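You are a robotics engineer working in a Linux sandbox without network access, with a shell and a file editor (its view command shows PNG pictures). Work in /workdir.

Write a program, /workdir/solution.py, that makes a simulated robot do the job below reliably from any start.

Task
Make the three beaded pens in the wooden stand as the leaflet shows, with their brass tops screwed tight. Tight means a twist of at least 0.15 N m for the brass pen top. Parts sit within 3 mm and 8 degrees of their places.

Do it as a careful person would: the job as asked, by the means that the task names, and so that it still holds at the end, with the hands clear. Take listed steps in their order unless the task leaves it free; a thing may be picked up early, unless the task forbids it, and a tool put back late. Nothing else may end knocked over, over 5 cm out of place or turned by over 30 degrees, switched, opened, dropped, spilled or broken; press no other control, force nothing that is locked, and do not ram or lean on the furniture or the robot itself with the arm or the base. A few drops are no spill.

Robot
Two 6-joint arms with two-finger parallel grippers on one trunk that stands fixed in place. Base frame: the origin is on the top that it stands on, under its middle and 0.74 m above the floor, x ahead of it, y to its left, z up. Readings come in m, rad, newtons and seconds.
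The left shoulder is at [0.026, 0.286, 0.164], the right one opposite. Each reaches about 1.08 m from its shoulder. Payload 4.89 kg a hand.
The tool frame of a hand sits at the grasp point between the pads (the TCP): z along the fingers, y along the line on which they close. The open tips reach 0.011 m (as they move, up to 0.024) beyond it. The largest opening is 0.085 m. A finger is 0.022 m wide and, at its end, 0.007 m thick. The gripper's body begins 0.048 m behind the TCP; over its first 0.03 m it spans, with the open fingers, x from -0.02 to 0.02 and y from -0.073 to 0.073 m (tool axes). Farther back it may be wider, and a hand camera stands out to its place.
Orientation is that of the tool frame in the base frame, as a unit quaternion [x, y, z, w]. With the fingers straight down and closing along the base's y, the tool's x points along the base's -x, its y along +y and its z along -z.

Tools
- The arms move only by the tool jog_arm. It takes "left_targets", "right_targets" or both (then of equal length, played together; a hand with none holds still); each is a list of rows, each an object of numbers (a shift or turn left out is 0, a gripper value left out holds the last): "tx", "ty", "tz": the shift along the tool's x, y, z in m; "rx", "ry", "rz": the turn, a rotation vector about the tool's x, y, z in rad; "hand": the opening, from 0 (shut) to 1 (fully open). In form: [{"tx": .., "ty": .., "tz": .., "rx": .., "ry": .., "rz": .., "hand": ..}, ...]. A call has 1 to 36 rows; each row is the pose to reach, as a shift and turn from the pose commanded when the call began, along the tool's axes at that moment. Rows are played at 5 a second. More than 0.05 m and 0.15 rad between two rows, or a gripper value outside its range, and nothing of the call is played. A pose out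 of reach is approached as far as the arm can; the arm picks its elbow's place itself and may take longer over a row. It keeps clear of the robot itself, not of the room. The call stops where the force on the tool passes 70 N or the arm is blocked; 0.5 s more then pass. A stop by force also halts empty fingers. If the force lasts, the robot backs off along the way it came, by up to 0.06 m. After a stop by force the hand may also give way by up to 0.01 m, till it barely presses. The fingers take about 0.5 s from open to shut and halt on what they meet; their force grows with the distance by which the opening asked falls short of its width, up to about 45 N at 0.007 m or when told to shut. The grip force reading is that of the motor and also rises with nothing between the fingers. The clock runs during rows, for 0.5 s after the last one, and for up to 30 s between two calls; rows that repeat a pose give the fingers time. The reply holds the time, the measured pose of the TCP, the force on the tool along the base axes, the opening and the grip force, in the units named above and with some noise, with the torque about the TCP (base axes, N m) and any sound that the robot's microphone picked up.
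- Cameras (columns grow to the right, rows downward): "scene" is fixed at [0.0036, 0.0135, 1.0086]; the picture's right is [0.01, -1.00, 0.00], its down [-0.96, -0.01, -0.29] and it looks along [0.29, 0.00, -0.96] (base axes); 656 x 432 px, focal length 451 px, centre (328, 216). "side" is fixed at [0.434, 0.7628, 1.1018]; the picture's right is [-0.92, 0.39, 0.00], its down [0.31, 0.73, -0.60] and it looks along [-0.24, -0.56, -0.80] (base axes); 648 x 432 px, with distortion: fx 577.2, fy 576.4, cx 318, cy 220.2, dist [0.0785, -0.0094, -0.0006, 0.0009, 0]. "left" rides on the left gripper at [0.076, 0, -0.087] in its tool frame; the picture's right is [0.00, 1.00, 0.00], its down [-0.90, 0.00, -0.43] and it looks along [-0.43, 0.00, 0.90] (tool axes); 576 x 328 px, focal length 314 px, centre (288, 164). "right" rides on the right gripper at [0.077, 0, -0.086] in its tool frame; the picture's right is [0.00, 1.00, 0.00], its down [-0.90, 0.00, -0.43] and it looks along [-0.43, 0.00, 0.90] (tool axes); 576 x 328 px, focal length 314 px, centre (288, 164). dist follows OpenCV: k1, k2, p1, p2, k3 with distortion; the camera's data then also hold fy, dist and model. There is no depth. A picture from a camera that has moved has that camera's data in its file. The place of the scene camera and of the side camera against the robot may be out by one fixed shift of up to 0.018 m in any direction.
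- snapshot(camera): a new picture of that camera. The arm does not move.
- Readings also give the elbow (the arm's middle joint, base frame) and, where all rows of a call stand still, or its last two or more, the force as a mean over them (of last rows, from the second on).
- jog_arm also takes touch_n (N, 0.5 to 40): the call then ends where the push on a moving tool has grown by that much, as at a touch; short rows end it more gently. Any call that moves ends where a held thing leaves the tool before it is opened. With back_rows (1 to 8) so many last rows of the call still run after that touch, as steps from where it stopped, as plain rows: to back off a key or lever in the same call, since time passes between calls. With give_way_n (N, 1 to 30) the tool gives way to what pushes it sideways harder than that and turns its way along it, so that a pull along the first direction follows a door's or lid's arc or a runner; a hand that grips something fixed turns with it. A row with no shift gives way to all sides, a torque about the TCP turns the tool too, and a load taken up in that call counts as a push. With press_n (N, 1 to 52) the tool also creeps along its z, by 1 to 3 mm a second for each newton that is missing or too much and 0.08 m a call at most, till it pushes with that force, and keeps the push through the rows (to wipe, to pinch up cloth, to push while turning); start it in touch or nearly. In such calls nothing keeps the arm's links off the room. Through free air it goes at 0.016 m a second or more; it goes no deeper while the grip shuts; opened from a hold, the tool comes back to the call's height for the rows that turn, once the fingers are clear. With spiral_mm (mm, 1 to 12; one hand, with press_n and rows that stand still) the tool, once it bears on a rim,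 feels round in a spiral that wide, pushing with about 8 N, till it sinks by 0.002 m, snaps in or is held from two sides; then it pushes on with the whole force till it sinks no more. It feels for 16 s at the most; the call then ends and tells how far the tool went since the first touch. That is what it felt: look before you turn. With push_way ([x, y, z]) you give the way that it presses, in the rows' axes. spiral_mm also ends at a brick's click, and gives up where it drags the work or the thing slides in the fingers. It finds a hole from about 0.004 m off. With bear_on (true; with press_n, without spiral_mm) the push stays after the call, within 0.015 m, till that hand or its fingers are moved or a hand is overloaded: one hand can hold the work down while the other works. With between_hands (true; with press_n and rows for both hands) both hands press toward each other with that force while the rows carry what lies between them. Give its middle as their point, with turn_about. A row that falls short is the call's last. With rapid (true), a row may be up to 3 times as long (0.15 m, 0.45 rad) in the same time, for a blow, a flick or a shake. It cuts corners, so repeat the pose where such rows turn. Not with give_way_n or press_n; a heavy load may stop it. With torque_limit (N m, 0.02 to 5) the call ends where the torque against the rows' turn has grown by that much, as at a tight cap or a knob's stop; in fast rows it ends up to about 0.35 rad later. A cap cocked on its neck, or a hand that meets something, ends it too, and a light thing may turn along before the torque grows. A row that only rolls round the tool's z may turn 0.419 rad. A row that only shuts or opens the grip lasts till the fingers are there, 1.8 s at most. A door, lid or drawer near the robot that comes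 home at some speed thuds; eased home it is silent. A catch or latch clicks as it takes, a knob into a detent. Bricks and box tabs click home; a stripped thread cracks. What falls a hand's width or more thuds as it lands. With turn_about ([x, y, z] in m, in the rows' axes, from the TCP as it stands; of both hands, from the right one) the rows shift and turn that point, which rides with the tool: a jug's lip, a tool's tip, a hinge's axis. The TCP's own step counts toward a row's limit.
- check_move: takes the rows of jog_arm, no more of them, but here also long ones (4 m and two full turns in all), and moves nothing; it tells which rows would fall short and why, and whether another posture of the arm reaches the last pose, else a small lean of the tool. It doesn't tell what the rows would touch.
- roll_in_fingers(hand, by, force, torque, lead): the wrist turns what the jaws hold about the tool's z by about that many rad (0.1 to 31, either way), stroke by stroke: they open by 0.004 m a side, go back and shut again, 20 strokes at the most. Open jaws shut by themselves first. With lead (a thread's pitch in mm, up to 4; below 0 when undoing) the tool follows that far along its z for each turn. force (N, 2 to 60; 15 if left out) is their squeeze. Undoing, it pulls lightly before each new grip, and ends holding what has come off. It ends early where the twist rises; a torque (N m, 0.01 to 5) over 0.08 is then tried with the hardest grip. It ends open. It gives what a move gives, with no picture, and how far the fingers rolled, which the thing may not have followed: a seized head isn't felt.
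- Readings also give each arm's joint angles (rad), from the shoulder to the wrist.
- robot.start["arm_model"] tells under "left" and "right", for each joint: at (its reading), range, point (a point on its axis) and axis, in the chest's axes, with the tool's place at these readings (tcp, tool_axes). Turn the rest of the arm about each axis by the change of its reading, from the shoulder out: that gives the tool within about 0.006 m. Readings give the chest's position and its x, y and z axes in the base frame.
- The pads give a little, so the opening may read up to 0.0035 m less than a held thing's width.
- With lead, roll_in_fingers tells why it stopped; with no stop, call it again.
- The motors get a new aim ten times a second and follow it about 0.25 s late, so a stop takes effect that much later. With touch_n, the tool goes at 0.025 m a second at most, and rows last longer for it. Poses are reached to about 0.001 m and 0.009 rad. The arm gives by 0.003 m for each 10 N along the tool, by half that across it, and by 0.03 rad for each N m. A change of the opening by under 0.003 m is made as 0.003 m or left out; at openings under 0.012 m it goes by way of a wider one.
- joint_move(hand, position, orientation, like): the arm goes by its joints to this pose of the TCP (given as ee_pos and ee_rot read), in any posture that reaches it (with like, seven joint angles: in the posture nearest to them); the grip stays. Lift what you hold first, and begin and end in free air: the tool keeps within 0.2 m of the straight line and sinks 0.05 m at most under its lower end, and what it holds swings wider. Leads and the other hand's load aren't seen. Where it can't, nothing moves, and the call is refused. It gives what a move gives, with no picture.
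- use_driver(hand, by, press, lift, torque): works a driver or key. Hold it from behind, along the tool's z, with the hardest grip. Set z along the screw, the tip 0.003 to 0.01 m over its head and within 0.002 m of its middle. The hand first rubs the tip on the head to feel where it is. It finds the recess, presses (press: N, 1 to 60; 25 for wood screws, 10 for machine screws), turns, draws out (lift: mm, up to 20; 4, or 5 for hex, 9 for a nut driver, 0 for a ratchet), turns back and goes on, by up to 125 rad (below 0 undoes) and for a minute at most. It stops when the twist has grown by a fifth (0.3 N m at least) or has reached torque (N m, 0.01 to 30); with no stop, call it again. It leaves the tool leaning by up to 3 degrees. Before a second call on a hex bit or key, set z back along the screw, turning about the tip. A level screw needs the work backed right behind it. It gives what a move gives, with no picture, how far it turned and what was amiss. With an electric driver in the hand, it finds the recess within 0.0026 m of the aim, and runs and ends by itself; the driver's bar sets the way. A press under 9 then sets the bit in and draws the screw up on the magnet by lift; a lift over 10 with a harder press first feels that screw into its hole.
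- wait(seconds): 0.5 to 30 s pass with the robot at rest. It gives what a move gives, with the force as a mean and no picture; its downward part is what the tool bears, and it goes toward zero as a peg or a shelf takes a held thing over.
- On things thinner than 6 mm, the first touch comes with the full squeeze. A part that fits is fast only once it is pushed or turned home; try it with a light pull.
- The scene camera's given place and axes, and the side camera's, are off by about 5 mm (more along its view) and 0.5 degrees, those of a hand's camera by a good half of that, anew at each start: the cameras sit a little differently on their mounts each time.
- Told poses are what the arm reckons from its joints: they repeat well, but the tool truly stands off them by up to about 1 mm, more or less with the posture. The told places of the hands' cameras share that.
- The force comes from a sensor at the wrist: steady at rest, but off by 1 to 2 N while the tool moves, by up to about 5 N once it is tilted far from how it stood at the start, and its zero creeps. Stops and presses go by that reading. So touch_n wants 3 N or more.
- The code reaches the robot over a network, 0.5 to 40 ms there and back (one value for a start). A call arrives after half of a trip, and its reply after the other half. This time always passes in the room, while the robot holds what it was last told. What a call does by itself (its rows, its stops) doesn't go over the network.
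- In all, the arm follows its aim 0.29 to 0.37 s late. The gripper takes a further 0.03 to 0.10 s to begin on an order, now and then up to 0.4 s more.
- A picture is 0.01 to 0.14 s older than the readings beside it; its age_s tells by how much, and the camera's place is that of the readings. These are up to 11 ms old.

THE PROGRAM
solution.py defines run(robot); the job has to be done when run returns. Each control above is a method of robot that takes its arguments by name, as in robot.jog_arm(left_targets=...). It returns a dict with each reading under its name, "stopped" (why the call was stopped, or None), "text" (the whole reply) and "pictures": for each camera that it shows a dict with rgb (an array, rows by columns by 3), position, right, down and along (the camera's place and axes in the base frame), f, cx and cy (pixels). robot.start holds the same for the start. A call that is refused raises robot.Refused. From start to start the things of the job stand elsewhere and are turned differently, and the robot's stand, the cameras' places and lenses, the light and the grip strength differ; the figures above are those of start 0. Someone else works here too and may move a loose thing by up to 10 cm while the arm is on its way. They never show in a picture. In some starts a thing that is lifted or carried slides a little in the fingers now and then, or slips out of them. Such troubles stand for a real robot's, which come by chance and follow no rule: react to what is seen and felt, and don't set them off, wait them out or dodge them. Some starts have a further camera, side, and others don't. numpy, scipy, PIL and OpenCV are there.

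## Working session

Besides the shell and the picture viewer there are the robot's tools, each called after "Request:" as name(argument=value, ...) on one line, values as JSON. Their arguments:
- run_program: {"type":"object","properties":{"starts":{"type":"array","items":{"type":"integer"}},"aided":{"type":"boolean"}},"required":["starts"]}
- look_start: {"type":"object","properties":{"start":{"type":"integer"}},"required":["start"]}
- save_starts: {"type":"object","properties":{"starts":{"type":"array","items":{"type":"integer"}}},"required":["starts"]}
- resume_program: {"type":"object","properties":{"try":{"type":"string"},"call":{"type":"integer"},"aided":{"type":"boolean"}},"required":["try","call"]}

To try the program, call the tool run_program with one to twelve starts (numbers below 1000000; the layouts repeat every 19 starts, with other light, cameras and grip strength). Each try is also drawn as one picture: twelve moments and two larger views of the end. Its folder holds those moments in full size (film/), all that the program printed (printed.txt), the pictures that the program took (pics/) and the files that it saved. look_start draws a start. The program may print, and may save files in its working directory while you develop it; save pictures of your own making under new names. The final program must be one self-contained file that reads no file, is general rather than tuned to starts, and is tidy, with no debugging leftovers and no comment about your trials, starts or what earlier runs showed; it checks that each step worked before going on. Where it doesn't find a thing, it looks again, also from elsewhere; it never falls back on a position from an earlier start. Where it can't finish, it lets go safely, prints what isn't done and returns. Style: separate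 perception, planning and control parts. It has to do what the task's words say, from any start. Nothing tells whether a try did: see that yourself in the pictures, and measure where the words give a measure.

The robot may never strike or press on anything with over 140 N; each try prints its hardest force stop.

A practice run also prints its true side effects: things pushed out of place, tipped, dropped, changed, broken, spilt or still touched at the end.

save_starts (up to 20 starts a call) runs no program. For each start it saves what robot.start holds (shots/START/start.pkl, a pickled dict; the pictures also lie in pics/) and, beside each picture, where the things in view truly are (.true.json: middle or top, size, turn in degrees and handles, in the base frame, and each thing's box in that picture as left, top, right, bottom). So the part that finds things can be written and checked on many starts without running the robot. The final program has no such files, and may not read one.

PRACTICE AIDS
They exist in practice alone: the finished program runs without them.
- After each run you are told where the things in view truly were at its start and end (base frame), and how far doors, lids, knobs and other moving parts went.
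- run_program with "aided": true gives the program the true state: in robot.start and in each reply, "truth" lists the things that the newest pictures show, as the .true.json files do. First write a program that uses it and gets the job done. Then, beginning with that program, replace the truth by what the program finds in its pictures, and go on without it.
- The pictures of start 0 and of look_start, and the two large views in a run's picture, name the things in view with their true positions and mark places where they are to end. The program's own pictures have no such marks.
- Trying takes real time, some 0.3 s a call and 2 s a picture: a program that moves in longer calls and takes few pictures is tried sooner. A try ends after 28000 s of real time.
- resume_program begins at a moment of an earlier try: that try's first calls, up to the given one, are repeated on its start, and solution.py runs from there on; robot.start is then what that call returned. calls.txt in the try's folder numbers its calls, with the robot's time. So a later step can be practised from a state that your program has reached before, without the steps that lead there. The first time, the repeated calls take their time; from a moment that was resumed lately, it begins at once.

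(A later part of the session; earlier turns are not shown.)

```bash
cd /workdir; echo == 2; dev/L 023_start2 170 | awk '/DONE teal/{f=1} f' | grep -v "study_last\|fit_stand" | cut -c3-200 | head -24; echo == 4; dev/L 023_start4 170 | tail -n 14; echo == 16; dev/L 023_start16 170 | tail -n 8; echo == 13;  dev/L 023_start13 170 | grep "TROUBLE\|wring\|spin\|set_down\|NO\|hold_\|straighten\|STOP\|part brass\|recount"
```

```text
== 2
#264 t417 add DONE teal faceted bead cpu 72
#264 t417 reaches yellow disc bead 301 right cost 0.3
#273 t436 study_part yellow disc bead n2 [194.0 251.7 15.4] tilt 90.0 sup 0.12 hits 1 ERR[-1.0 -1.3 -2.6] ttilt 0
#273 t436 add TROUBLE the yellow disc bead was not found
#298 t468 take_in 6 views; white disc bead [306.0 196.0], green faceted bead [140.0 8.0], brass top [222.0 -330.0], brass top [360.0 -176.0], brass top [238.0 -266.0], 
#304 t479 recount 2 -> 1
#304 t479 regroup 
#304 t479 reaches yellow disc bead 293 right cost 0.3
#310 t491 study_part yellow disc bead n2 [194.0 254.0 15.4] tilt 0.0 sup 0.00 hits 0 ERR[-1.0 1.0 -2.6] ttilt 0
#310 t491 add TROUBLE the yellow disc bead was not found
#347 t536 take_in 10 views; white disc bead [306.0 196.0], green faceted bead [140.0 10.0], brass top [360.0 -176.0], brass top [222.0 -328.0], brass top [238.0 -264.0]
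#353 t549 recount 2 -> 1
#353 t549 regroup 
#353 t549 reaches yellow disc bead 301 right cost 0.4
#359 t564 study_part yellow disc bead n2 [194.0 252.0 15.4] tilt 0.0 sup 0.00 hits 0 ERR[-1.0 -1.0 -2.6] ttilt 0
#359 t564 add TROUBLE the yellow disc bead was not found
#396 t621 take_in 10 views; white disc bead [306.0 196.0], green faceted bead [142.0 10.0], brass top [360.0 -176.0], brass top [222.0 -330.0], brass top [238.0 -266.0]
#402 t636 recount 2 -> 1
#402 t636 regroup 
#402 t636 reaches yellow disc bead 301 right cost 0.4
#408 t648 study_part yellow disc bead n2 [193.9 252.5 15.4] tilt 89.7 sup 0.00 hits 0 ERR[-1.1 -0.5 -2.6] ttilt 0
#408 t648 add TROUBLE the yellow disc bead was not found
#433 t679 take_in 6 views; white disc bead [306.0 196.0], green faceted bead [140.0 8.0], brass top [222.0 -330.0], brass top [360.0 -176.0], brass top [238.0 -266.0], 
#439 t691 recount 2 -> 1
== 4
  #173 t294 set_down TROUBLE the right arm has no clear way
  #175 t297 agrees NO
  #176 t297 agrees NO
  #176 t297 survey TROUBLE the right arm has no clear way
  #177 t297 agrees NO
  #178 t297 agrees NO
  #178 t297 set_down TROUBLE the right arm has no clear way
  #179 t297 agrees NO
  #180 t297 agrees NO
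  #180 t297 survey TROUBLE the right arm has no clear way
  #181 t297 agrees NO
  #182 t297 agrees NO
  #182 t297 set_down TROUBLE the right arm has no clear way
END calls 182 t 297
== 16
  #120 t196 add TROUBLE the right arm has no clear way
  #121 t199 survey TROUBLE the right arm has no clear way
  #122 t203 set_down TROUBLE the right arm has no clear way
  #123 t206 survey TROUBLE the right arm has no clear way
  #123 t206 set_down TROUBLE the right arm has no clear way
  #123 t206 survey TROUBLE the right arm has no clear way
  #123 t206 set_down TROUBLE the right arm has no clear way
END calls 123 t 206
== 13
  #60 t97 take TROUBLE the pink pen is no longer where it was
  #106 t162 take TROUBLE the pink pen is no longer where it was
  #155 t245 recount 1 -> 0
  #469 t812 study_part brass top n2 [348.6 -245.1 15.8] tilt 1.9 sup 0.90 hits 63 ERR[-0.4 -0.1 -0.2] ttilt 0
  #497 t861 study_part brass top n2 [357.0 145.1 8.0] tilt 2.4 sup 0.90 hits 65 ERR[0.0 -0.9 -0.0] ttilt 0
  #525 t909 study_part brass top n2 [297.2 -205.3 16.6] tilt 179.2 sup 0.84 hits 95 ERR[-0.8 -0.3 0.6] ttilt 180
  #537 t938 set_down 
  #544 t952 study_part brass top n2 [256.7 -93.4 7.4] tilt 87.5 sup 0.71 hits 64 ERR[-0.3 -0.4 -0.6] ttilt 87
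  #556 t975 set_down 
  #563 t988 study_part brass top n2 [254.5 -61.6 7.4] tilt 2.5 sup 0.87 hits 62 ERR[-0.5 -0.6 -0.6] ttilt 0
  #591 t1038 hold_barrel left span 5.8
  #633 t1132 spin stopped (span 5.8) z 162.9
  #650 t1156 wring 0.189
  #662 t1178 hold_barrel left span 5.8
  #705 t1274 spin stopped (span 5.8) z 162.8
  #722 t1297 wring 0.175
  #738 t1331 hold_barrel right span 5.8
  #781 t1433 spin stopped (span 5.8) z 163.2
  #798 t1456 wring 0.185
  #829 t1502 straighten DONE 0
  #835 t1508 straighten DONE 1
  #843 t1520 straighten DONE 2
```

```bash
cd /workdir && wc -l src/*.py && ls dev tmp | head -100 && ls
```

```text
   111 src/a_head.py
   102 src/b_kit.py
   227 src/c_view.py
    54 src/d_lens.py
   193 src/e_survey.py
   194 src/f_close.py
   150 src/g_scene.py
   131 src/p_arm.py
   142 src/q_path.py
   289 src/q_plan.py
   123 src/r_rig.py
   165 src/s_crew.py
   349 src/t_job.py
  2230 total
dev:
C
L
S
base.py
build.sh
data.py
e1.py
e10.py
e11.py
e2.py
e3.py
e4.py
e5.py
e6.py
e7.py
e8.py
e9.py
lib.py
mont.py
rec.py
rp.py
spy.py
sub.py
z.py

tmp:
G.txt
LP.pkl
S.pkl
a.png
a.py
b.png
cal.pkl
cal.py
cal2.py
cal3.py
cal4.py
col.py
col2.py
data.pkl
g.png
g0.png
g12.png
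g16.png
g4.png
g8.png
lens_018.pkl
lens_019.pkl
lenses.pkl
o.py
o1.txt
o2.py
o2.txt
pl.py
pl2.py
pl3.py
scene0.pkl
scene1.pkl
scene10.pkl
scene11.pkl
scene12.pkl
scene13.pkl
scene14.pkl
scene15.pkl
scene16.pkl
scene17.pkl
scene18.pkl
scene2.pkl
scene3.pkl
scene4.pkl
scene5.pkl
scene6.pkl
scene7.pkl
scene8.pkl
scene9.pkl
sh.py
sh2.py
st.py
sv.py
sv2.py
t.py
dev
pics
runs
shots
solution.py
src
start0
tmp
```

```bash
cd /workdir && cat src/a_head.py src/b_kit.py src/c_view.py
```

```text
"""Make three beaded pens in the wooden stand and screw their brass tops tight.

The file has four parts: the kit and some geometry, perception (pictures to
poses), planning (poses to clear arm paths) and control (paths to robot calls,
and the steps of the job with their checks). Lengths are in m, angles in rad,
and poses are in the base frame unless a name says otherwise.
"""
import collections
import copy
import functools
import itertools
from dataclasses import dataclass, field, replace
from typing import NamedTuple

import cv2
import numpy as np
from scipy import ndimage
from scipy.optimize import least_squares, linear_sum_assignment
from scipy.spatial.transform import Rotation

# =============================================================================
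# Geometry
# =============================================================================

UP = np.array([0.0, 0.0, 1.0])
FINGERS_DOWN = np.diag([-1.0, 1.0, -1.0])
HANDS = ("left", "right")


class Trouble(Exception):
    """A step did not work out; the message says which."""


class Pose(NamedTuple):
    p: np.ndarray
    R: np.ndarray

    def moved(self, shift):
        return Pose(self.p + shift, self.R)

    def at_height(self, z):
        return Pose(np.array([self.p[0], self.p[1], z]), self.R)

    def to_base(self, local):
        return self.p + np.asarray(local) @ self.R.T

    def to_local(self, point):
        return (np.asarray(point) - self.p) @ self.R

    def carry(self, local):
        """The pose in the base frame of what has the pose local in this frame."""
        return Pose(self.to_base(local.p), self.R @ local.R)

    def inverse(self):
        return Pose(-self.p @ self.R, self.R.T)


ORIGIN = Pose(np.zeros(3), np.eye(3))


def turn(vector):
    return Rotation.from_rotvec(vector).as_matrix()


def turn_z(angle):
    return turn([0.0, 0.0, angle])


def attitude(yaw, pitch=0.0):
    """Tool axes with the fingers down, leaning by pitch toward the heading yaw."""
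    return turn_z(yaw) @ turn([0.0, -pitch, 0.0]) @ FINGERS_DOWN


def leaning(axis, start=UP):
    """The least turn that takes start to axis."""
    normal = np.cross(start, axis)
    return turn(normal / max(length(normal), 1e-12) * angle_between(start, axis))


def bearing(v):
    return float(np.arctan2(v[1], v[0]))


def heading(angle):
    return np.array([np.cos(angle), np.sin(angle), 0.0])


def unit(v):
    return v / np.linalg.norm(v, axis=-1, keepdims=True)


def length(v):
    return float(np.linalg.norm(v))


def wrap(angle):
    return (angle + np.pi) % (2 * np.pi) - np.pi


def angle_between(a, b):
    return float(np.arccos(np.clip(unit(a) @ unit(b), -1, 1)))


def turn_between(Ra, Rb):
    return Rotation.from_matrix(Ra.T @ Rb).as_rotvec()


def other(hand):
    return HANDS[hand == "left"]


# =============================================================================
# The kit
# =============================================================================

def circle(radius, z, sides=24):
    angles = np.arange(sides) * 2 * np.pi / sides
    return np.column_stack([radius * np.cos(angles), radius * np.sin(angles), np.full(sides, z)])


def corners(half):
    return np.array(list(itertools.product((-1, 1), repeat=3))) * half


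@dataclass(frozen=True)
class Shape:
    """A convex body of revolution about its z axis, around its middle."""
    profile: tuple
    width: float
    sides: int = 24
    open_ends: tuple = (1, -1)

    @property
    def points(self):
        return np.vstack([circle(r, z, self.sides) for r, z in self.profile])

    @property
    def radius(self):
        return max(r for r, _ in self.profile)

    @property
    def half(self):
        return max(z for _, z in self.profile)

    def reach(self, R, way):
        """How far the body, turned by R, stands out from its middle along way."""
        return float((self.points @ R.T @ way).max())


def in_mm(*profile):
    return tuple((r / 1000, z / 1000) for r, z in profile)


def mirrored(*profile):
    return in_mm(*profile, *((r, -z) for r, z in profile))


ROUND = Shape(mirrored((8.7, 0.3), (7.95, 3.1), (6.2, 5.8), (4.0, 8.0)), width=0.018)
DISC = Shape(mirrored((12.0, 2.3), (8.0, 4.2), (4.0, 5.0)), width=0.024)
FACETED = Shape(mirrored((11.2, 4.45), (8.0, 7.0)), width=0.020, sides=6)
TOP = Shape(in_mm((6.15, -8.25), (7.65, -6.7), (7.85, 3.5), (6.1, 6.8), (2.95, 8.25)), width=0.016, open_ends=(-1,))
BARREL = Shape(in_mm((5.0, -44.0), (5.0, 44.0)), width=0.010, open_ends=())
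MOUTH_RADIUS = 0.0027


class Kind(NamedTuple):
    name: str
    colour: str
    shape: Shape


def bead(colour, form):
    shape = {"round": ROUND, "disc": DISC, "faceted": FACETED}[form]
    return Kind(f"{colour} {form} bead", colour, shape)


def pen(colour):
    return Kind(f"{colour} pen", colour, BARREL)


BRASS_TOP = Kind("brass top", "brass", TOP)

# The stand, the boards that the kit comes on and the leaflet; their origins lie on the table.
STAND_HALF = np.array([0.100, 0.035, 0.020])
SOCKETS = np.array([[-0.065, 0, 0.041], [0, 0, 0.041], [0.065, 0, 0.041]])
RING_RADIUS = 0.011
PLATE = np.array([0, -0.0295, 0.041])
BOARD_HALF = np.array([0.080, 0.090, 0.004])
BEAD_PEGS = np.array(list(itertools.product((-0.055, 0, 0.055), (-0.06, 0, 0.06), [0])))
TOP_PEGS = np.array(list(itertools.product([-0.045], (-0.06, 0, 0.06), [0])))
PEN_HOLDERS = np.array(list(itertools.product([0.040], (-0.06, 0, 0.06), [0])))
COLLAR_HEIGHT, PIN_HEIGHT, HOLDER_HEIGHT = 0.013, 0.021, 0.033
LEAFLET_SHEET = Pose(np.array([0.0743, 0.0, 0.1356]), turn([0.0, np.pi / 6, 0.0]))
LEAFLET_HALF = np.array([0.001, 0.210, 0.1485])
WALL_BEHIND_LEAFLET = 0.20

# A pen from the middle of its barrel: its point, the shoulder that the beads rest on, the end of its rod.
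PEN_POINT, PEN_SHOULDER, PEN_END = -0.044, 0.044, 0.091
ROD_RADIUS = 0.0012
SEATED_PEN_HEIGHT = 0.052
ROD_END_HEIGHT = SEATED_PEN_HEIGHT + PEN_END

# How far the rod reaches into a top that rests on it and into one that is screwed home, and the thread's pitch.
TOP_RESTS_BY, TOP_SEATS_BY = 0.002, 0.006
THREAD_PITCH = 0.00065

# The leaflet: the pens from left to right, seen from the stand's brass plate, and their parts from below.
RECIPE = (
    (pen("gold"), bead("red", "round"), bead("white", "disc"), bead("green", "faceted"), BRASS_TOP),
    (pen("pink"), bead("teal", "faceted"), bead("blue", "round"), bead("orange", "disc"), BRASS_TOP),
    (pen("navy"), bead("yellow", "disc"), bead("purple", "faceted"), bead("pink", "round"), BRASS_TOP))


# =============================================================================
# Perception: pictures
# =============================================================================

# Hues as (log red/green, log blue/green) against the table's, and how pale a sheen may make them.
HUES = {
    "table": (-0.01, 0.01, 1.0), "white": (0.08, 0.01, 1.0), "board": (0.20, -0.23, 0.65),
    "walnut": (0.35, -0.19, 0.65), "red": (1.15, 0.07, 0.6), "pink": (0.50, 0.12, 0.6),
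    "orange": (0.70, -0.52, 0.65), "yellow": (0.28, -0.80, 0.55), "purple": (0.36, 0.57, 0.5),
    "blue": (-0.26, 0.46, 0.45), "teal": (-0.41, -0.05, 0.55), "green": (-0.42, -0.34, 0.45),
    "navy": (0.08, 0.25, 0.55), "brass": (0.35, -0.90, 0.5), "gold": (0.45, -0.90, 0.6)}
LOOKALIKES = ({"yellow", "brass", "gold"}, {"blue", "navy"})
HUE_STEP, HUE_CELLS = 0.0125, 256


def hue_of(rgb):
    return np.log((rgb[..., [0, 2]] + 6.0) / (rgb[..., 1:2] + 6.0))


@functools.cache
def hue_tables():
    """For each colour, a table over all hues of how surely they are that colour."""
    scale = (np.arange(HUE_CELLS) - HUE_CELLS // 2) * HUE_STEP
    white = np.array(HUES["white"][:2])
    hues = np.stack(np.meshgrid(scale, scale, indexing="ij"), -1) - white
    fits = {}
    for name, (*hue, palest) in HUES.items():
        full = hue - white
        strength = np.clip(hues @ full / max(full @ full, 1e-9), palest, 1.6 if palest < 1 else 1)
        spread = 0.03 + 0.08 * length(full) * strength
        miss = np.linalg.norm(hues - strength[..., None] * full, axis=-1) / spread
        fits[name] = (1 + miss ** 2 / 4) ** -3
    tables = {}
    for name, fit in fits.items():
        alike = next((group for group in LOOKALIKES if name in group), {name})
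        rivals = sum(f for rival, f in fits.items() if rival not in alike)
        tables[name] = (fit / (fit + rivals + 0.002)).astype(np.float32)
    return tables


class Lens(NamedTuple):
    """A hand camera's pose in the tool frame, and the hue that it gives the table."""
    mount: Pose
    cast: np.ndarray = np.zeros(2)


def finger_blocks(opening):
    """Convex pieces of the fingers in the tool frame."""
    gap, tip = opening / 2, tip_reach(opening)
    pad = list(itertools.product((-0.011, 0.011), (gap, gap + 0.007), (tip, tip - 0.038)))
    back = list(itertools.product((-0.008, 0.008), (gap + 0.002, gap + 0.013), (tip - 0.010, tip - 0.038)))
    link = list(itertools.product((-0.015, 0.015), (gap + 0.002, gap + 0.030), (tip - 0.036, tip - 0.055)))
    return [np.array(block) * [1, side, 1] for block in (pad, back, link) for side in (1, -1)]


class Shot(NamedTuple):
    """A picture of a hand camera, that hand's pose and opening, and balls that cover the arms."""
    picture: dict
    hand: Pose
    opening: float
    arms: np.ndarray = np.empty((0, 4))


class View:
    """A shot, with the means to relate it to the base frame."""

    def __init__(self, shot, lens):
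        picture, self.hand, self.opening, arms = shot
        self.camera = self.hand.carry(lens.mount)
        self.focal, self.centre = picture["f"], np.array([picture["cx"], picture["cy"]]) - 0.5
        self.rgb = picture["rgb"].astype(np.float32)
        cells = (hue_of(cv2.GaussianBlur(self.rgb, (0, 0), 0.7)) - lens.cast) / HUE_STEP + HUE_CELLS // 2
        self.hue_cells = tuple(np.moveaxis(np.clip(cells.round(), 0, HUE_CELLS - 1).astype(np.uint8), -1, 0))
        self.free = np.ones(self.rgb.shape[:2], np.float32)
        for block in finger_blocks(self.opening):
            self.hide(self.hand.to_base(block))
        for ball in arms[self.camera.to_local(arms[:, :3])[:, 2] > arms[:, 3]]:
            rim = circle(ball[3], 0, 12)
            self.hide(ball[:3] + np.vstack([rim, rim[:, [2, 0, 1]], rim[:, [0, 2, 1]]]))

    def in_hand(self):
        """The same view, related to the tool frame instead."""
        twin = copy.copy(self)
        twin.hand, twin.camera = ORIGIN, self.hand.inverse().carry(self.camera)
        return twin

    def project(self, points):
        local = self.camera.to_local(points)
        return self.centre + self.focal * local[..., :2] / np.maximum(local[..., 2:], 1e-3)

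    def scale(self, point):
        """Pixels to the metre at a point."""
        return self.focal / self.camera.to_local(point)[..., 2]

    def hide(self, body):
        """Mark the picture of a convex body as not to be looked at."""
        hull = cv2.convexHull(np.clip(self.project(body), -1e4, 1e4).round().astype(np.int32))
        cv2.fillConvexPoly(self.free, hull, 0)

    def likeness(self, colour):
        return hue_tables()[colour][self.hue_cells]

    def holes(self):
        """High in small dark spots."""
        grey = cv2.GaussianBlur(self.rgb.sum(-1), (0, 0), 0.6) + 10
        around = cv2.morphologyEx(grey, cv2.MORPH_CLOSE, cv2.getStructuringElement(cv2.MORPH_ELLIPSE, (17, 17)))
        return np.clip(2 * (1 - grey / around), 0, 1)

    def streaks(self):
        """High in thin upright lines of any colour."""
        smooth = cv2.GaussianBlur(self.rgb, (0, 0), 0.7)
        around = ndimage.median_filter(smooth, (1, 19, 1))
        return np.clip(4 * np.linalg.norm(smooth - around, axis=-1) / (np.linalg.norm(around, axis=-1) + 40), 0, 1)

    def shows(self, points):
        return sample(self.free, self.project(points)) > 0.99


def sample(image, uv):
    """The image at the given pixel places; zero outside of it."""
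    places = np.asarray(uv, np.float32)
    values = cv2.remap(image, places.reshape(len(places), -1, 2), None, cv2.INTER_LINEAR)
    return values.reshape(places.shape[:-1] + image.shape[2:])


# =============================================================================
# Perception: fitting outlines to edges
# =============================================================================

class Trace(NamedTuple):
    """An outline to look for: points of a body, their outward normals in the view, and a map
    that is high inside of the outline."""
    view: View
    points: np.ndarray
    normals: np.ndarray
    inside: np.ndarray
    masked: bool = True


def silhouette(view, pose, points, spacing=3.0):
    """Points of a convex body along its outline in a view, and the outward normals there."""
    uv = view.project(pose.to_base(points))
    hull = cv2.convexHull(uv.astype(np.float32), returnPoints=False)[:, 0]
    hull = np.append(hull, hull[0])
    sides = np.diff(uv[hull], axis=0)
    run = np.concatenate([[0], np.cumsum(np.linalg.norm(sides, axis=1))])
    count = int(np.clip(run[-1] / spacing, 12, 120))
    marks = (np.arange(count) + 0.5) * run[-1] / count
    k = np.searchsorted(run, marks) - 1
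    share = ((marks - run[k]) / np.diff(run)[k])[:, None]
    return ((1 - share) * points[hull[k]] + share * points[hull[k + 1]],
            unit(sides[k])[:, ::-1] * [1, -1])


def find_edges(trace, uv, reach):
    """How far out along the normals the edge lies, how clear it is (0 to 1), and where it can be seen."""
    offsets = np.arange(-reach - 2, reach + 2.1, 0.5)
    rays = uv[:, None] + offsets[:, None] * trace.normals[:, None]
    along = trace.normals[:, None, ::-1] * [1, -1]
    colour, inside = (sum(sample(image, rays + k * along) for k in (-1, 0, 1)) / 3
                      for image in (trace.view.rgb, trace.inside))
    steep = np.linalg.norm(colour[:, 5:-3] - colour[:, 3:-5], axis=-1)
    drop = np.maximum(inside[:, :-8] - inside[:, 8:], 0)
    score = steep * drop * np.exp(-0.5 * (offsets[4:-4] / reach) ** 2)
    near = np.abs(np.arange(score.shape[1]) - score.argmax(1)[:, None]) <= 2
    peak = near * np.maximum(steep - 0.5 * (near * steep).max(1, keepdims=True), 0) + 1e-9
    field_of_view = trace.view.free if trace.masked else np.ones_like(trace.view.free)
    seen = sample(field_of_view, rays[:, len(offsets) // 2 - 4:len(offsets) // 2 + 5]).min(1) > 0.99
    return peak @ offsets[4:-4] / peak.sum(1), (near * drop).max(1) * seen, seen


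class Fit(NamedTuple):
    """A pose, with the numbers of outline points that lie on a clear edge and that are in sight."""
    pose: Pose
    hits: float
    seen: int

    @property
    def support(self):
        return self.hits / max(self.seen, 8)

    @property
    def merit(self):
        return 2 * self.hits - self.seen


def fit_outlines(traces_of, guess, ways, reaches):
    """Move a body from the pose guess till its outlines lie on edges.

    ways has one row for each way that it may move: a shift and a turn (base axes) of one
    likely size. reaches tells how many pixels to search in each round.
    """
    def moved(x):
        step = x @ ways
        return Pose(guess.p + step[:3], turn(step[3:]) @ guess.R)

    def heights(x):
        pose = moved(x)
        return np.concatenate([(t.view.project(pose.to_base(t.points)) * t.normals).sum(1) for t in traces])

    x = np.zeros(len(ways))
    for reach in reaches:
        pose = moved(x)
        traces = traces_of(pose)
        found = [find_edges(t, t.view.project(pose.to_base(t.points)), reach) for t in traces]
        offsets, clear, seen = map(np.concatenate, zip(*found))
        now = heights(x)
        slopes = np.column_stack([(heights(x + 0.01 * way) - now) / 0.01 for way in np.eye(len(x))])
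        change, misses = np.zeros_like(x), offsets
        for width in (reach, reach / 2, reach / 4, reach / 4):
            weights = clear / (1 + (misses / max(width, 0.5)) ** 2) ** 2
            change = np.linalg.solve((slopes.T * weights) @ slopes + np.eye(len(x)),
                                     (slopes.T * weights) @ offsets - x)
            misses = offsets - slopes @ change
        x = x + change
    hits = np.minimum(clear / 0.4, 1) * np.exp(-0.5 * (misses / 0.7) ** 2)
    return Fit(moved(x), float(hits.sum()), int(seen.sum()))


def freedom(shifts, turns=(0, 0, 0), axes=np.eye(3)):
    """Ways to move along and about the given axes, by the given likely sizes."""
    ways = np.diag([*shifts, *turns]) @ np.kron(np.eye(2), axes.T)
    return ways[ways.any(1)]
```

```bash
cd /workdir && cat src/d_lens.py src/e_survey.py src/f_close.py
```

```text
# =============================================================================
# Perception: calibrating a hand camera
# =============================================================================

# Straight edges of an open finger in mm from the middle of its pad's end: from, to, toward the lighter side.
FINGER_EDGES = (
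    ((7, 0, 0), (-6, 0, 0), (0, -1, 0)),
    ((-11, 0, -6), (-11, 0, -24), (0, -1, 0)),
    ((11, 1.43, -6), (11, 1.43, -36), (0, 1, 0)),
    ((11, 6.56, -22), (11, 6.56, -36), (0, -1, 0)),
    ((11, 2.5, -37.45), (11, 5.5, -37.45), (0, 0, 1)))


def told_lens(shot):
    axes = np.column_stack([shot.picture[name] for name in ("right", "down", "along")])
    camera = Pose(np.array(shot.picture["position"]), Rotation.from_matrix(axes).as_matrix())
    return Lens(shot.hand.inverse().carry(camera))


def finger_trace(view, shade, pose):
    points, normals = [], []
    for side, (a, b, out) in itertools.product((1, -1), FINGER_EDGES):
        edge = (np.linspace(a, b, 6) / 1000 + [0, view.opening / 2, tip_reach(view.opening)]) * [1, side, 1]
        uv, beside = (view.project(pose.to_base(edge + np.multiply(out, [k, k * side, k]))) for k in (0, 1e-4))
        normal = unit(uv[-1] - uv[0])[::-1] * [1, -1]
        points.append(edge)
        normals += [normal * np.sign((beside - uv)[0] @ normal)] * len(edge)
    return Trace(view, np.vstack(points), np.array(normals), shade, masked=False)


def calibrate(shots):
    """The true lens, from the open fingers and the table in some shots taken from high up."""
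    told = told_lens(shots[0])
    views = [View(Shot(shot.picture, ORIGIN, MAX_OPENING), told) for shot in shots]
    greys = [cv2.GaussianBlur(view.rgb.mean(-1), (0, 0), 0.7) + 1 for view in views]
    shades = [np.clip(2 - 2 * grey / cv2.dilate(grey, np.ones((7, 7))), 0, 1) for grey in greys]

    def traces(pose):
        return [finger_trace(view, shade, pose) for view, shade in zip(views, shades)]

    starts = itertools.product((-0.004, 0.0, 0.004), repeat=3)
    best = max((fit_outlines(traces, ORIGIN.moved(start), freedom([0.003] * 3), (8, 4, 2)) for start in starts),
               key=lambda fit: fit.support)
    best = fit_outlines(traces, best.pose, freedom([0.003] * 3, [0.008] * 3), (2, 2, 2))
    if best.support < 0.5:
        raise Trouble("a hand camera does not show its fingers")
    pixels = np.vstack([view.rgb[:190:2, 150:426:2].reshape(-1, 3) for view in views])
    hues = hue_of(pixels[(pixels.max(1) < 250) & (pixels[:, 1] > 70)])
    cast = np.array([-0.03, -0.05])
    for width in (0.2, 0.1, 0.05):
        cast = np.median(hues[np.abs(hues - cast).max(1) < width], axis=0)
    return Lens(best.pose.inverse().carry(told.mount), cast)


# =============================================================================
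# Perception: finding things on the table
# =============================================================================

CELL = 0.002
GRID = np.stack(np.meshgrid(np.arange(-0.04, 0.70, CELL), np.arange(-0.66, 0.68, CELL), [0.0],
                            indexing="ij"), -1)[:, :, 0]


def from_above(view, image, height):
    """The image laid on the table's grid at a height, and where the view sees that grid."""
    uv = view.project(GRID + np.multiply.outer(height, UP))
    return sample(image, uv), sample(view.free, uv) > 0.99


def merged(views, image_of, height):
    """The mean over the views of an image laid on the grid, and where any of them sees it."""
    total = weight = 0
    for view in views:
        values, seen = from_above(view, image_of(view), height)
        seen &= from_above(view, view.rgb.min(-1), height)[0] < 250
        total, weight = total + values * seen, weight + seen
    return (total / np.maximum(weight, 1)).astype(np.float32), (weight > 0).astype(np.float32)


def mean_under(kernel, values, seen):
    """The mean of what is seen under a kernel, and the share of the kernel that is seen."""
    kernel = (kernel / kernel.sum()).astype(np.float32)
    total, share = (cv2.filter2D(np.float32(a), -1, kernel, borderType=cv2.BORDER_CONSTANT)
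                    for a in (values * seen, seen))
    return total / np.maximum(share, 0.01), share


def best_placing(values, seen, zones, yaws):
    """The pose on the table at which the map is highest in the first of two zones and lowest in the other.

    zones(x, y) marks the two in the thing's own axes. Returns the pose and the contrast.
    """
    values, seen = values[::2, ::2], seen[::2, ::2]
    spots = np.stack(np.meshgrid(*[np.arange(-64, 65) * 2 * CELL] * 2, [0.0], indexing="ij"), -1)[:, :, 0]
    best = (ORIGIN, -np.inf)
    for yaw in yaws:
        local = spots @ turn_z(yaw)
        (inner, a), (outer, b) = (mean_under(zone, values, seen) for zone in zones(local[..., 0], local[..., 1]))
        contrast = (inner - outer) * np.sqrt(np.clip(2 * np.minimum(a, b), 0, 1))
        if contrast.max() > best[1]:
            best = (Pose(GRID[::2, ::2].reshape(-1, 3)[contrast.argmax()], turn_z(yaw)), contrast.max())
    return best


def rectangle_zones(half):
    def zones(x, y):
        beyond = np.maximum(np.abs(x) - half[0], np.abs(y) - half[1])
        return (beyond < 0) & (beyond > -0.04), (beyond > 0) & (beyond < 0.016)
    return zones


def slab_traces(views, half, colour):
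    """What to look for of a box of one colour that lies on the table."""
    insides = [view.likeness(colour) for view in views]
    body = corners(half) + half[2] * UP
    return lambda pose: [Trace(view, *silhouette(view, pose, body, 6.0), inside)
                         for view, inside in zip(views, insides)]


def either_way(pose):
    return pose, Pose(pose.p, pose.R @ turn_z(np.pi))


def nearer_way(pose, before):
    return min(either_way(pose), key=lambda way: length(turn_between(way.R, before.R)))


def leaflet_body(pose):
    return pose.carry(LEAFLET_SHEET).to_base(corners(LEAFLET_HALF))


def find_leaflet(views):
    """The pose of the middle of the leaflet's lower edge, with x pointing behind it; or None."""
    def zones(x, y):
        sheet = (x > 0) & (x < 0.024) & (np.abs(y) < LEAFLET_HALF[1])
        return sheet, (x > -0.016) & (x < 0.024) & (np.abs(y) < LEAFLET_HALF[1] + 0.04) & ~sheet

    def not_table(view):
        return 1 - view.likeness("table")

    pose, contrast = best_placing(*merged(views, not_table, 0.007), zones, np.radians(np.arange(-30, 31, 2)))
    if contrast < 0.25:
        return None
    body, insides = leaflet_body(ORIGIN), [not_table(view) for view in views]

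    def traces(pose):
        return [Trace(view, *silhouette(view, pose, body, 6.0), inside) for view, inside in zip(views, insides)]

    return fit_outlines(traces, pose, freedom([0.01, 0.02, 0], [0, 0, 0.03]), (16, 8, 4, 3)).pose


def fit_board(views, guess):
    return fit_outlines(slab_traces(views, BOARD_HALF, "board"), guess,
                        freedom([0.005, 0.005, 0], [0, 0, 0.08]), (12, 8, 4, 3, 2))


def find_boards(views):
    values, seen = merged(views, lambda view: view.likeness("board"), 2 * BOARD_HALF[2])
    boards = []
    for _ in range(2):
        pose, contrast = best_placing(values, seen, rectangle_zones(BOARD_HALF), np.radians(np.arange(-90, 90, 5)))
        if contrast > 0.4:
            boards.append(fit_board(views, pose).pose)
            values[(np.abs(pose.to_local(GRID)) < BOARD_HALF + 0.004).all(-1)] = 0
    return boards


def fit_stand(views, guess):
    """The stand's pose from its rings and its outline."""
    box = slab_traces(views, STAND_HALF - [0.0005, 0.0005, 0], "walnut")
    not_wood = [1 - view.likeness("walnut") for view in views]

    def traces(pose):
        return box(pose) + [Trace(view, *silhouette(view, pose, circle(RING_RADIUS, 0) + socket, 2.0), inside)
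                            for view, inside in zip(views, not_wood) for socket in SOCKETS]

    return fit_outlines(traces, guess, freedom([0.005, 0.005, 0], [0, 0, 0.04]), (10, 5, 3, 2))


def find_stand(views, before):
    """The stand's pose, with its brass plate toward -y; or None. before is its last known pose, if any."""
    values, seen = merged(views, lambda view: view.likeness("walnut"), 2 * STAND_HALF[2])
    pose, contrast = best_placing(values, seen, rectangle_zones(STAND_HALF), np.radians(np.arange(0, 180, 4)))
    fit = fit_stand(views, pose)
    strip = PLATE + np.outer(np.linspace(-0.026, 0.026, 14), [1, 0, 0])

    def plate_seen(pose):
        spots = pose.to_base(strip)
        wood = np.concatenate([sample(view.likeness("walnut"), view.project(spots))[view.shows(spots)]
                               for view in views])
        return 1 - wood.mean() if len(wood) else 0.5

    if contrast < 0.3 or fit.support < 0.35:
        return None
    if before is not None:
        return nearer_way(fit.pose, before)
    ways = sorted(either_way(fit.pose), key=plate_seen)
    return ways[1] if plate_seen(ways[1]) - plate_seen(ways[0]) > 0.25 else None


def disc_kernel(inner, outer):
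    steps = np.arange(-int(outer / CELL), int(outer / CELL) + 1) * CELL
    radius = np.hypot(*np.meshgrid(steps, steps))
    return (radius >= inner) & (radius <= outer)


def peaks(score, least, count=6):
    """The highest tops of a map over the grid, as (score, place)."""
    cells = np.argwhere((score == ndimage.maximum_filter(score, 11)) & (score > least))
    found = sorted(((float(score[tuple(cell)]), GRID[tuple(cell)]) for cell in cells), key=lambda top: -top[0])
    return found[:count]


def agreed(scores, seen):
    """The views' mean score, with the worst of three or more left out, since a thing may hide the place."""
    scores, seen = np.array(scores), np.array(seen)
    count = seen.sum(0)
    worst = np.where(count > 2, np.where(seen, scores, 1).min(0), 0)
    return ((scores * seen).sum(0) - worst) / (count - (count > 2) + 0.25)


def spot_parts(views, kind, floor):
    """Likely places of the middle of a loose bead or top, as (score, place); floor is a height map."""
    radius, height = kind.shape.radius, floor * 1.3 + kind.shape.half
    scores, seen = [], []
    for view in views:
        values, visible = from_above(view, view.likeness(kind.colour), height)
        inner, share = mean_under(disc_kernel(0.4 * radius, 0.95 * radius), values, visible)
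        outer, _ = mean_under(disc_kernel(1.25 * radius, 1.25 * radius + 0.005), values, visible)
        scores.append(inner - 1.3 * outer)
        seen.append(share > 0.7)
    return [(score, place + UP * height[tuple(np.round((place - GRID[0, 0])[:2] / CELL).astype(int))])
            for score, place in peaks(agreed(scores, seen), 0.12)]


def spot_pens(views, kind):
    """Likely places of the middle of an upright pen's barrel, as (score, place)."""
    scores, seen = [], []
    for view in views:
        likeness = view.likeness(kind.colour)
        levels, visible = zip(*(from_above(view, likeness, z) for z in np.linspace(0.045, 0.085, 5)))
        along = np.float32(np.sort(levels, 0)[:3].mean(0))
        scores.append(cv2.blur(along, (3, 3)) - mean_under(disc_kernel(0.009, 0.012), along, np.ones_like(along))[0])
        seen.append(np.all(visible, 0))
    return [(score, place + SEATED_PEN_HEIGHT * UP) for score, place in peaks(agreed(scores, seen), 0.12)]


# =============================================================================
# Perception: close looks
# =============================================================================

BARE_STRETCH = (-0.005, PEN_SHOULDER - 0.010)
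PEN_LEANS = 0.02 * np.array([[0, -0.02, 0, 1, 0, 0], [0.02, 0, 0, 0, 1, 0]])


def facing_ends(view, shape, pose):
    """The open ends of a part that a view looks into."""
    return [end for end in shape.open_ends if end * pose.R[:, 2] @ unit(view.camera.p - pose.p) > 0.25]


def part_traces(views, kind, mouths=True):
    """What to look for of a bead or top: its outline and the mouths of its hole."""
    shape, insides = kind.shape, [view.likeness(kind.colour) for view in views]

    def traces(pose):
        found = [Trace(view, *silhouette(view, pose, shape.points), inside) for view, inside in zip(views, insides)]
        for view in views if mouths else ():
            for end in facing_ends(view, shape, pose):
                rim = circle(MOUTH_RADIUS, end * shape.half, shape.sides)
                found.append(Trace(view, *silhouette(view, pose, rim, 1.5), view.holes))
        return found

    return traces


def mouth_seen(views, shape, pose):
    """Whether a view shows a dark hole where a mouth of the part should be."""
    return any(sample(view.holes, view.project(pose.to_base(circle(0.0015, end * shape.half)))).mean() > 0.3
               for view in views for end in facing_ends(view, shape, pose))


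def resting_attitudes(shape):
    """The ways in which a part may rest, to start a fit from."""
    ways = spins_of(shape)
    if len(shape.open_ends) == 1:
        ways.append(turn([np.pi, 0, 0]))
    for tilt in (0.55, 1.15, np.pi / 2) if shape is ROUND else (np.pi / 2,):
        ways += [turn_z(yaw) @ turn([tilt, 0, 0]) for yaw in np.arange(12) * np.pi / 6]
    return ways


def study_part(views, kind, place):
    """The best fit of a bead or top that lies near a place, in whatever attitude."""
    loose = freedom([0.005, 0.005, 0.003 if len(views) > 1 else 0.001])
    middle = fit_outlines(part_traces(views, kind, mouths=False), Pose(place, np.eye(3)), loose, (14, 8, 4)).pose.p
    traces = part_traces(views, kind)
    ways = freedom([0.002, 0.002, 0.002 if len(views) > 1 else 0.001], [0.15, 0.15, 0.2])
    fits = [fit_outlines(traces, Pose(middle, R), ways, (5, 3, 2)) for R in resting_attitudes(kind.shape)]
    best = fit_outlines(traces, max(fits, key=lambda fit: fit.merit).pose, ways, (3, 2, 2))
    if best.pose.R[2, 2] < 0 and len(kind.shape.open_ends) == 2:
        return best._replace(pose=Pose(best.pose.p, best.pose.R @ turn([np.pi, 0, 0])))
    return best


def side_trace(view, pose, radius, low, high, inside):
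    """The two long edges of a cylinder on the axis of pose, between two heights on that axis."""
    across = unit(np.cross(UP, pose.to_local(view.camera.p)))
    ends = view.project(pose.to_base([low * UP, high * UP, low * UP + radius * across]))
    normal = unit(ends[1] - ends[0])[::-1] * [1, -1]
    normal *= np.sign(normal @ (ends[2] - ends[0]))
    axis = np.outer(np.linspace(low, high, int(np.clip(length(ends[1] - ends[0]) / 2.5, 4, 24))), UP)
    return Trace(view, np.vstack([axis + radius * across, axis - radius * across]),
                 np.repeat([normal, -normal], len(axis), 0), inside)


def fit_barrel(views, kind, guess, stretch, ways, reaches):
    """Fit a stretch of a pen's barrel. Its glossy sides mirror what is near, so the colour along its middle rates it."""
    likenesses = [view.likeness(kind.colour) for view in views]
    insides = [(likeness + cv2.dilate(likeness, np.ones((1, 7)))) / 2 for likeness in likenesses]

    def traces(pose):
        return [side_trace(view, pose, BARREL.radius, *stretch, inside) for view, inside in zip(views, insides)]

    pose = fit_outlines(traces, guess, ways, reaches).pose
    middle = pose.to_base(np.outer(np.linspace(*stretch, 16), UP))
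    colour = np.concatenate([sample(likeness, view.project(middle))[view.shows(middle)]
                             for view, likeness in zip(views, likenesses)])
    return Fit(pose, float(colour.sum()), len(colour))


def fit_rod(views, guess, low, ways, reaches):
    """Fit a pen's rod from a height on the pen to its end."""
    return fit_outlines(lambda pose: [side_trace(view, pose, ROD_RADIUS, low, PEN_END - 0.001, view.streaks)
                                      for view in views], guess, ways, reaches)


def study_pen(views, kind, place):
    """The best fit of a bare pen that stands near a place."""
    fit = fit_barrel(views, kind, Pose(place, np.eye(3)), BARE_STRETCH,
                     freedom([0.006, 0.006, 0], [0.01, 0.01, 0]), (14, 8, 4, 2))
    ways = np.vstack([freedom([0.0005, 0.0005, 0]), PEN_LEANS])
    return fit._replace(pose=fit_rod(views, fit.pose, PEN_SHOULDER + 0.008, ways, (5, 3, 2)).pose)


def shift_of(view, thing):
    """How far a thing stands from where it was seen before; None if it is gone."""
    if thing.kind.shape is BARREL:
        fit = fit_barrel([view], thing.kind, thing.pose, BARE_STRETCH,
                         freedom([0, 0.002, 0], axes=view.hand.R), (8, 4, 2))
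    else:
        fit = fit_outlines(part_traces([view], thing.kind), thing.pose, freedom([0.002, 0.002, 0]), (8, 4, 2, 2))
    return fit.pose.p - thing.pose.p if fit.support > 0.4 else None


def as_gripped(thing, hand):
    """A thing as the shut fingers of a hand hold it: midway, and straight if it has straight sides."""
    p, R = hand.inverse().carry(thing.pose)
    if thing.kind.shape not in (ROUND, DISC):
        R = leaning(R[:, 2] * [1, 0, 1], R[:, 2]) @ R
    return Thing(thing.kind, Pose(p * [1, 0, 1], R))


def spins_of(shape):
    return [turn_z(spin) for spin in ((0, 0.35, 0.7) if shape is FACETED else (0,))]


def study_held(views, held):
    """The fit, in the tool frame, of a part between the fingers."""
    views, shape = [view.in_hand() for view in views], held.kind.shape
    if shape is BARREL:
        return fit_barrel(views, held.kind, held.pose, (PEN_POINT + 0.015, 0.02),
                          freedom([0, 0.0003, 0], [0.005, 0, 0]), (6, 3, 2))
    ways = freedom([0.003, 0.0005, 0.0002], [0.1 if shape in (ROUND, DISC) else 0.02, 0.12, 0.2])
    return max((fit_outlines(part_traces(views, held.kind), Pose(held.pose.p, held.pose.R @ spin), ways,
                             (10, 5, 3, 2, 2)) for spin in spins_of(shape)), key=lambda fit: fit.merit)


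def study_stacked(views, kind, place, depth_doubt=0.0005):
    """The fit of a bead or top that sits on a rod near a place."""
    ways = freedom([0.003, 0.003, depth_doubt], [0, 0, 0.3 * (kind.shape is FACETED)])
    traces = part_traces(views, kind, mouths=False)
    return max((fit_outlines(traces, Pose(place, spin), ways, (10, 5, 3, 2)) for spin in spins_of(kind.shape)),
               key=lambda fit: fit.merit)


def stack_height(beads):
    """The top of some beads on a pen, above the middle of its barrel."""
    return PEN_SHOULDER + sum(2 * kind.shape.half for kind in beads)


def study_seated(views, socket, kind, bare):
    """The fit of the barrel of a pen in the stand, where it may lean."""
    return fit_barrel(views, kind, Pose(np.array([*socket[:2], SEATED_PEN_HEIGHT]), np.eye(3)),
                      BARE_STRETCH if bare else (-0.005, 0.014),
                      np.vstack([PEN_LEANS, freedom([0.0006, 0.0006, 0])]), (6, 3, 2))


def lean_toward(socket, point):
    """The attitude of a pen in a socket whose axis passes through a point."""
    return leaning(point - [*socket[:2], SEATED_PEN_HEIGHT - 0.02])


def study_last(views, socket, stack, depth_doubt=0.0005):
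    """The fit of the last part of a stack, and the height on the pen at which its middle belongs."""
    fit = study_seated(views, socket, stack[0], len(stack) == 1)
    if len(stack) == 1:
        return fit, 0.0
    last = stack[-1].shape
    height = PEN_END - TOP_RESTS_BY + last.half if last is TOP else stack_height(stack[1:]) - last.half
    return study_stacked(views, stack[-1], fit.pose.to_base(height * UP), depth_doubt), height


def last_in_place(views, socket, stack):
    fit, _ = study_last(views, socket, stack, 0.003 if stack[-1].shape is TOP else 0.0005)
    return fit.support > 0.4 and fit.hits > 6


def study_rod(views, socket, stack):
    """The pose of a pen with its beads in the stand; None if it is not seen there."""
    fit, height = study_last(views, socket, stack)
    if fit.support < 0.3:
        return None
    R = lean_toward(socket, fit.pose.p) if height else fit.pose.R
    low = min(stack_height(stack[1:]) + 0.006, PEN_END - 0.005)
    doubt, reaches = (0.0004, (2, 2)) if height else (0.001, (5, 3, 2))
    return fit_rod(views, Pose(fit.pose.p - R @ (height * UP), R), low, freedom([doubt, doubt, 0]), reaches).pose


def study_top(views, socket, stack):
    """The pose of the top on a pen, with z along the pen; None if it is not seen there."""
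    fit, _ = study_last(views, socket, stack, 0.003)
    return Pose(fit.pose.p, lean_toward(socket, fit.pose.p)) if fit.support > 0.45 and fit.hits > 20 else None


def barrel_aside(view, kind, place):
    """How far a pen's barrel stands from a place, along the line on which the fingers close; or None."""
    fit = fit_barrel([view], kind, Pose(place, np.eye(3)), (-0.012, 0.015),
                     freedom([0, 0.003, 0], [0.02, 0, 0], view.hand.R), (12, 6, 3, 2))
    return fit.pose.p - place if fit.support > 0.4 else None
```

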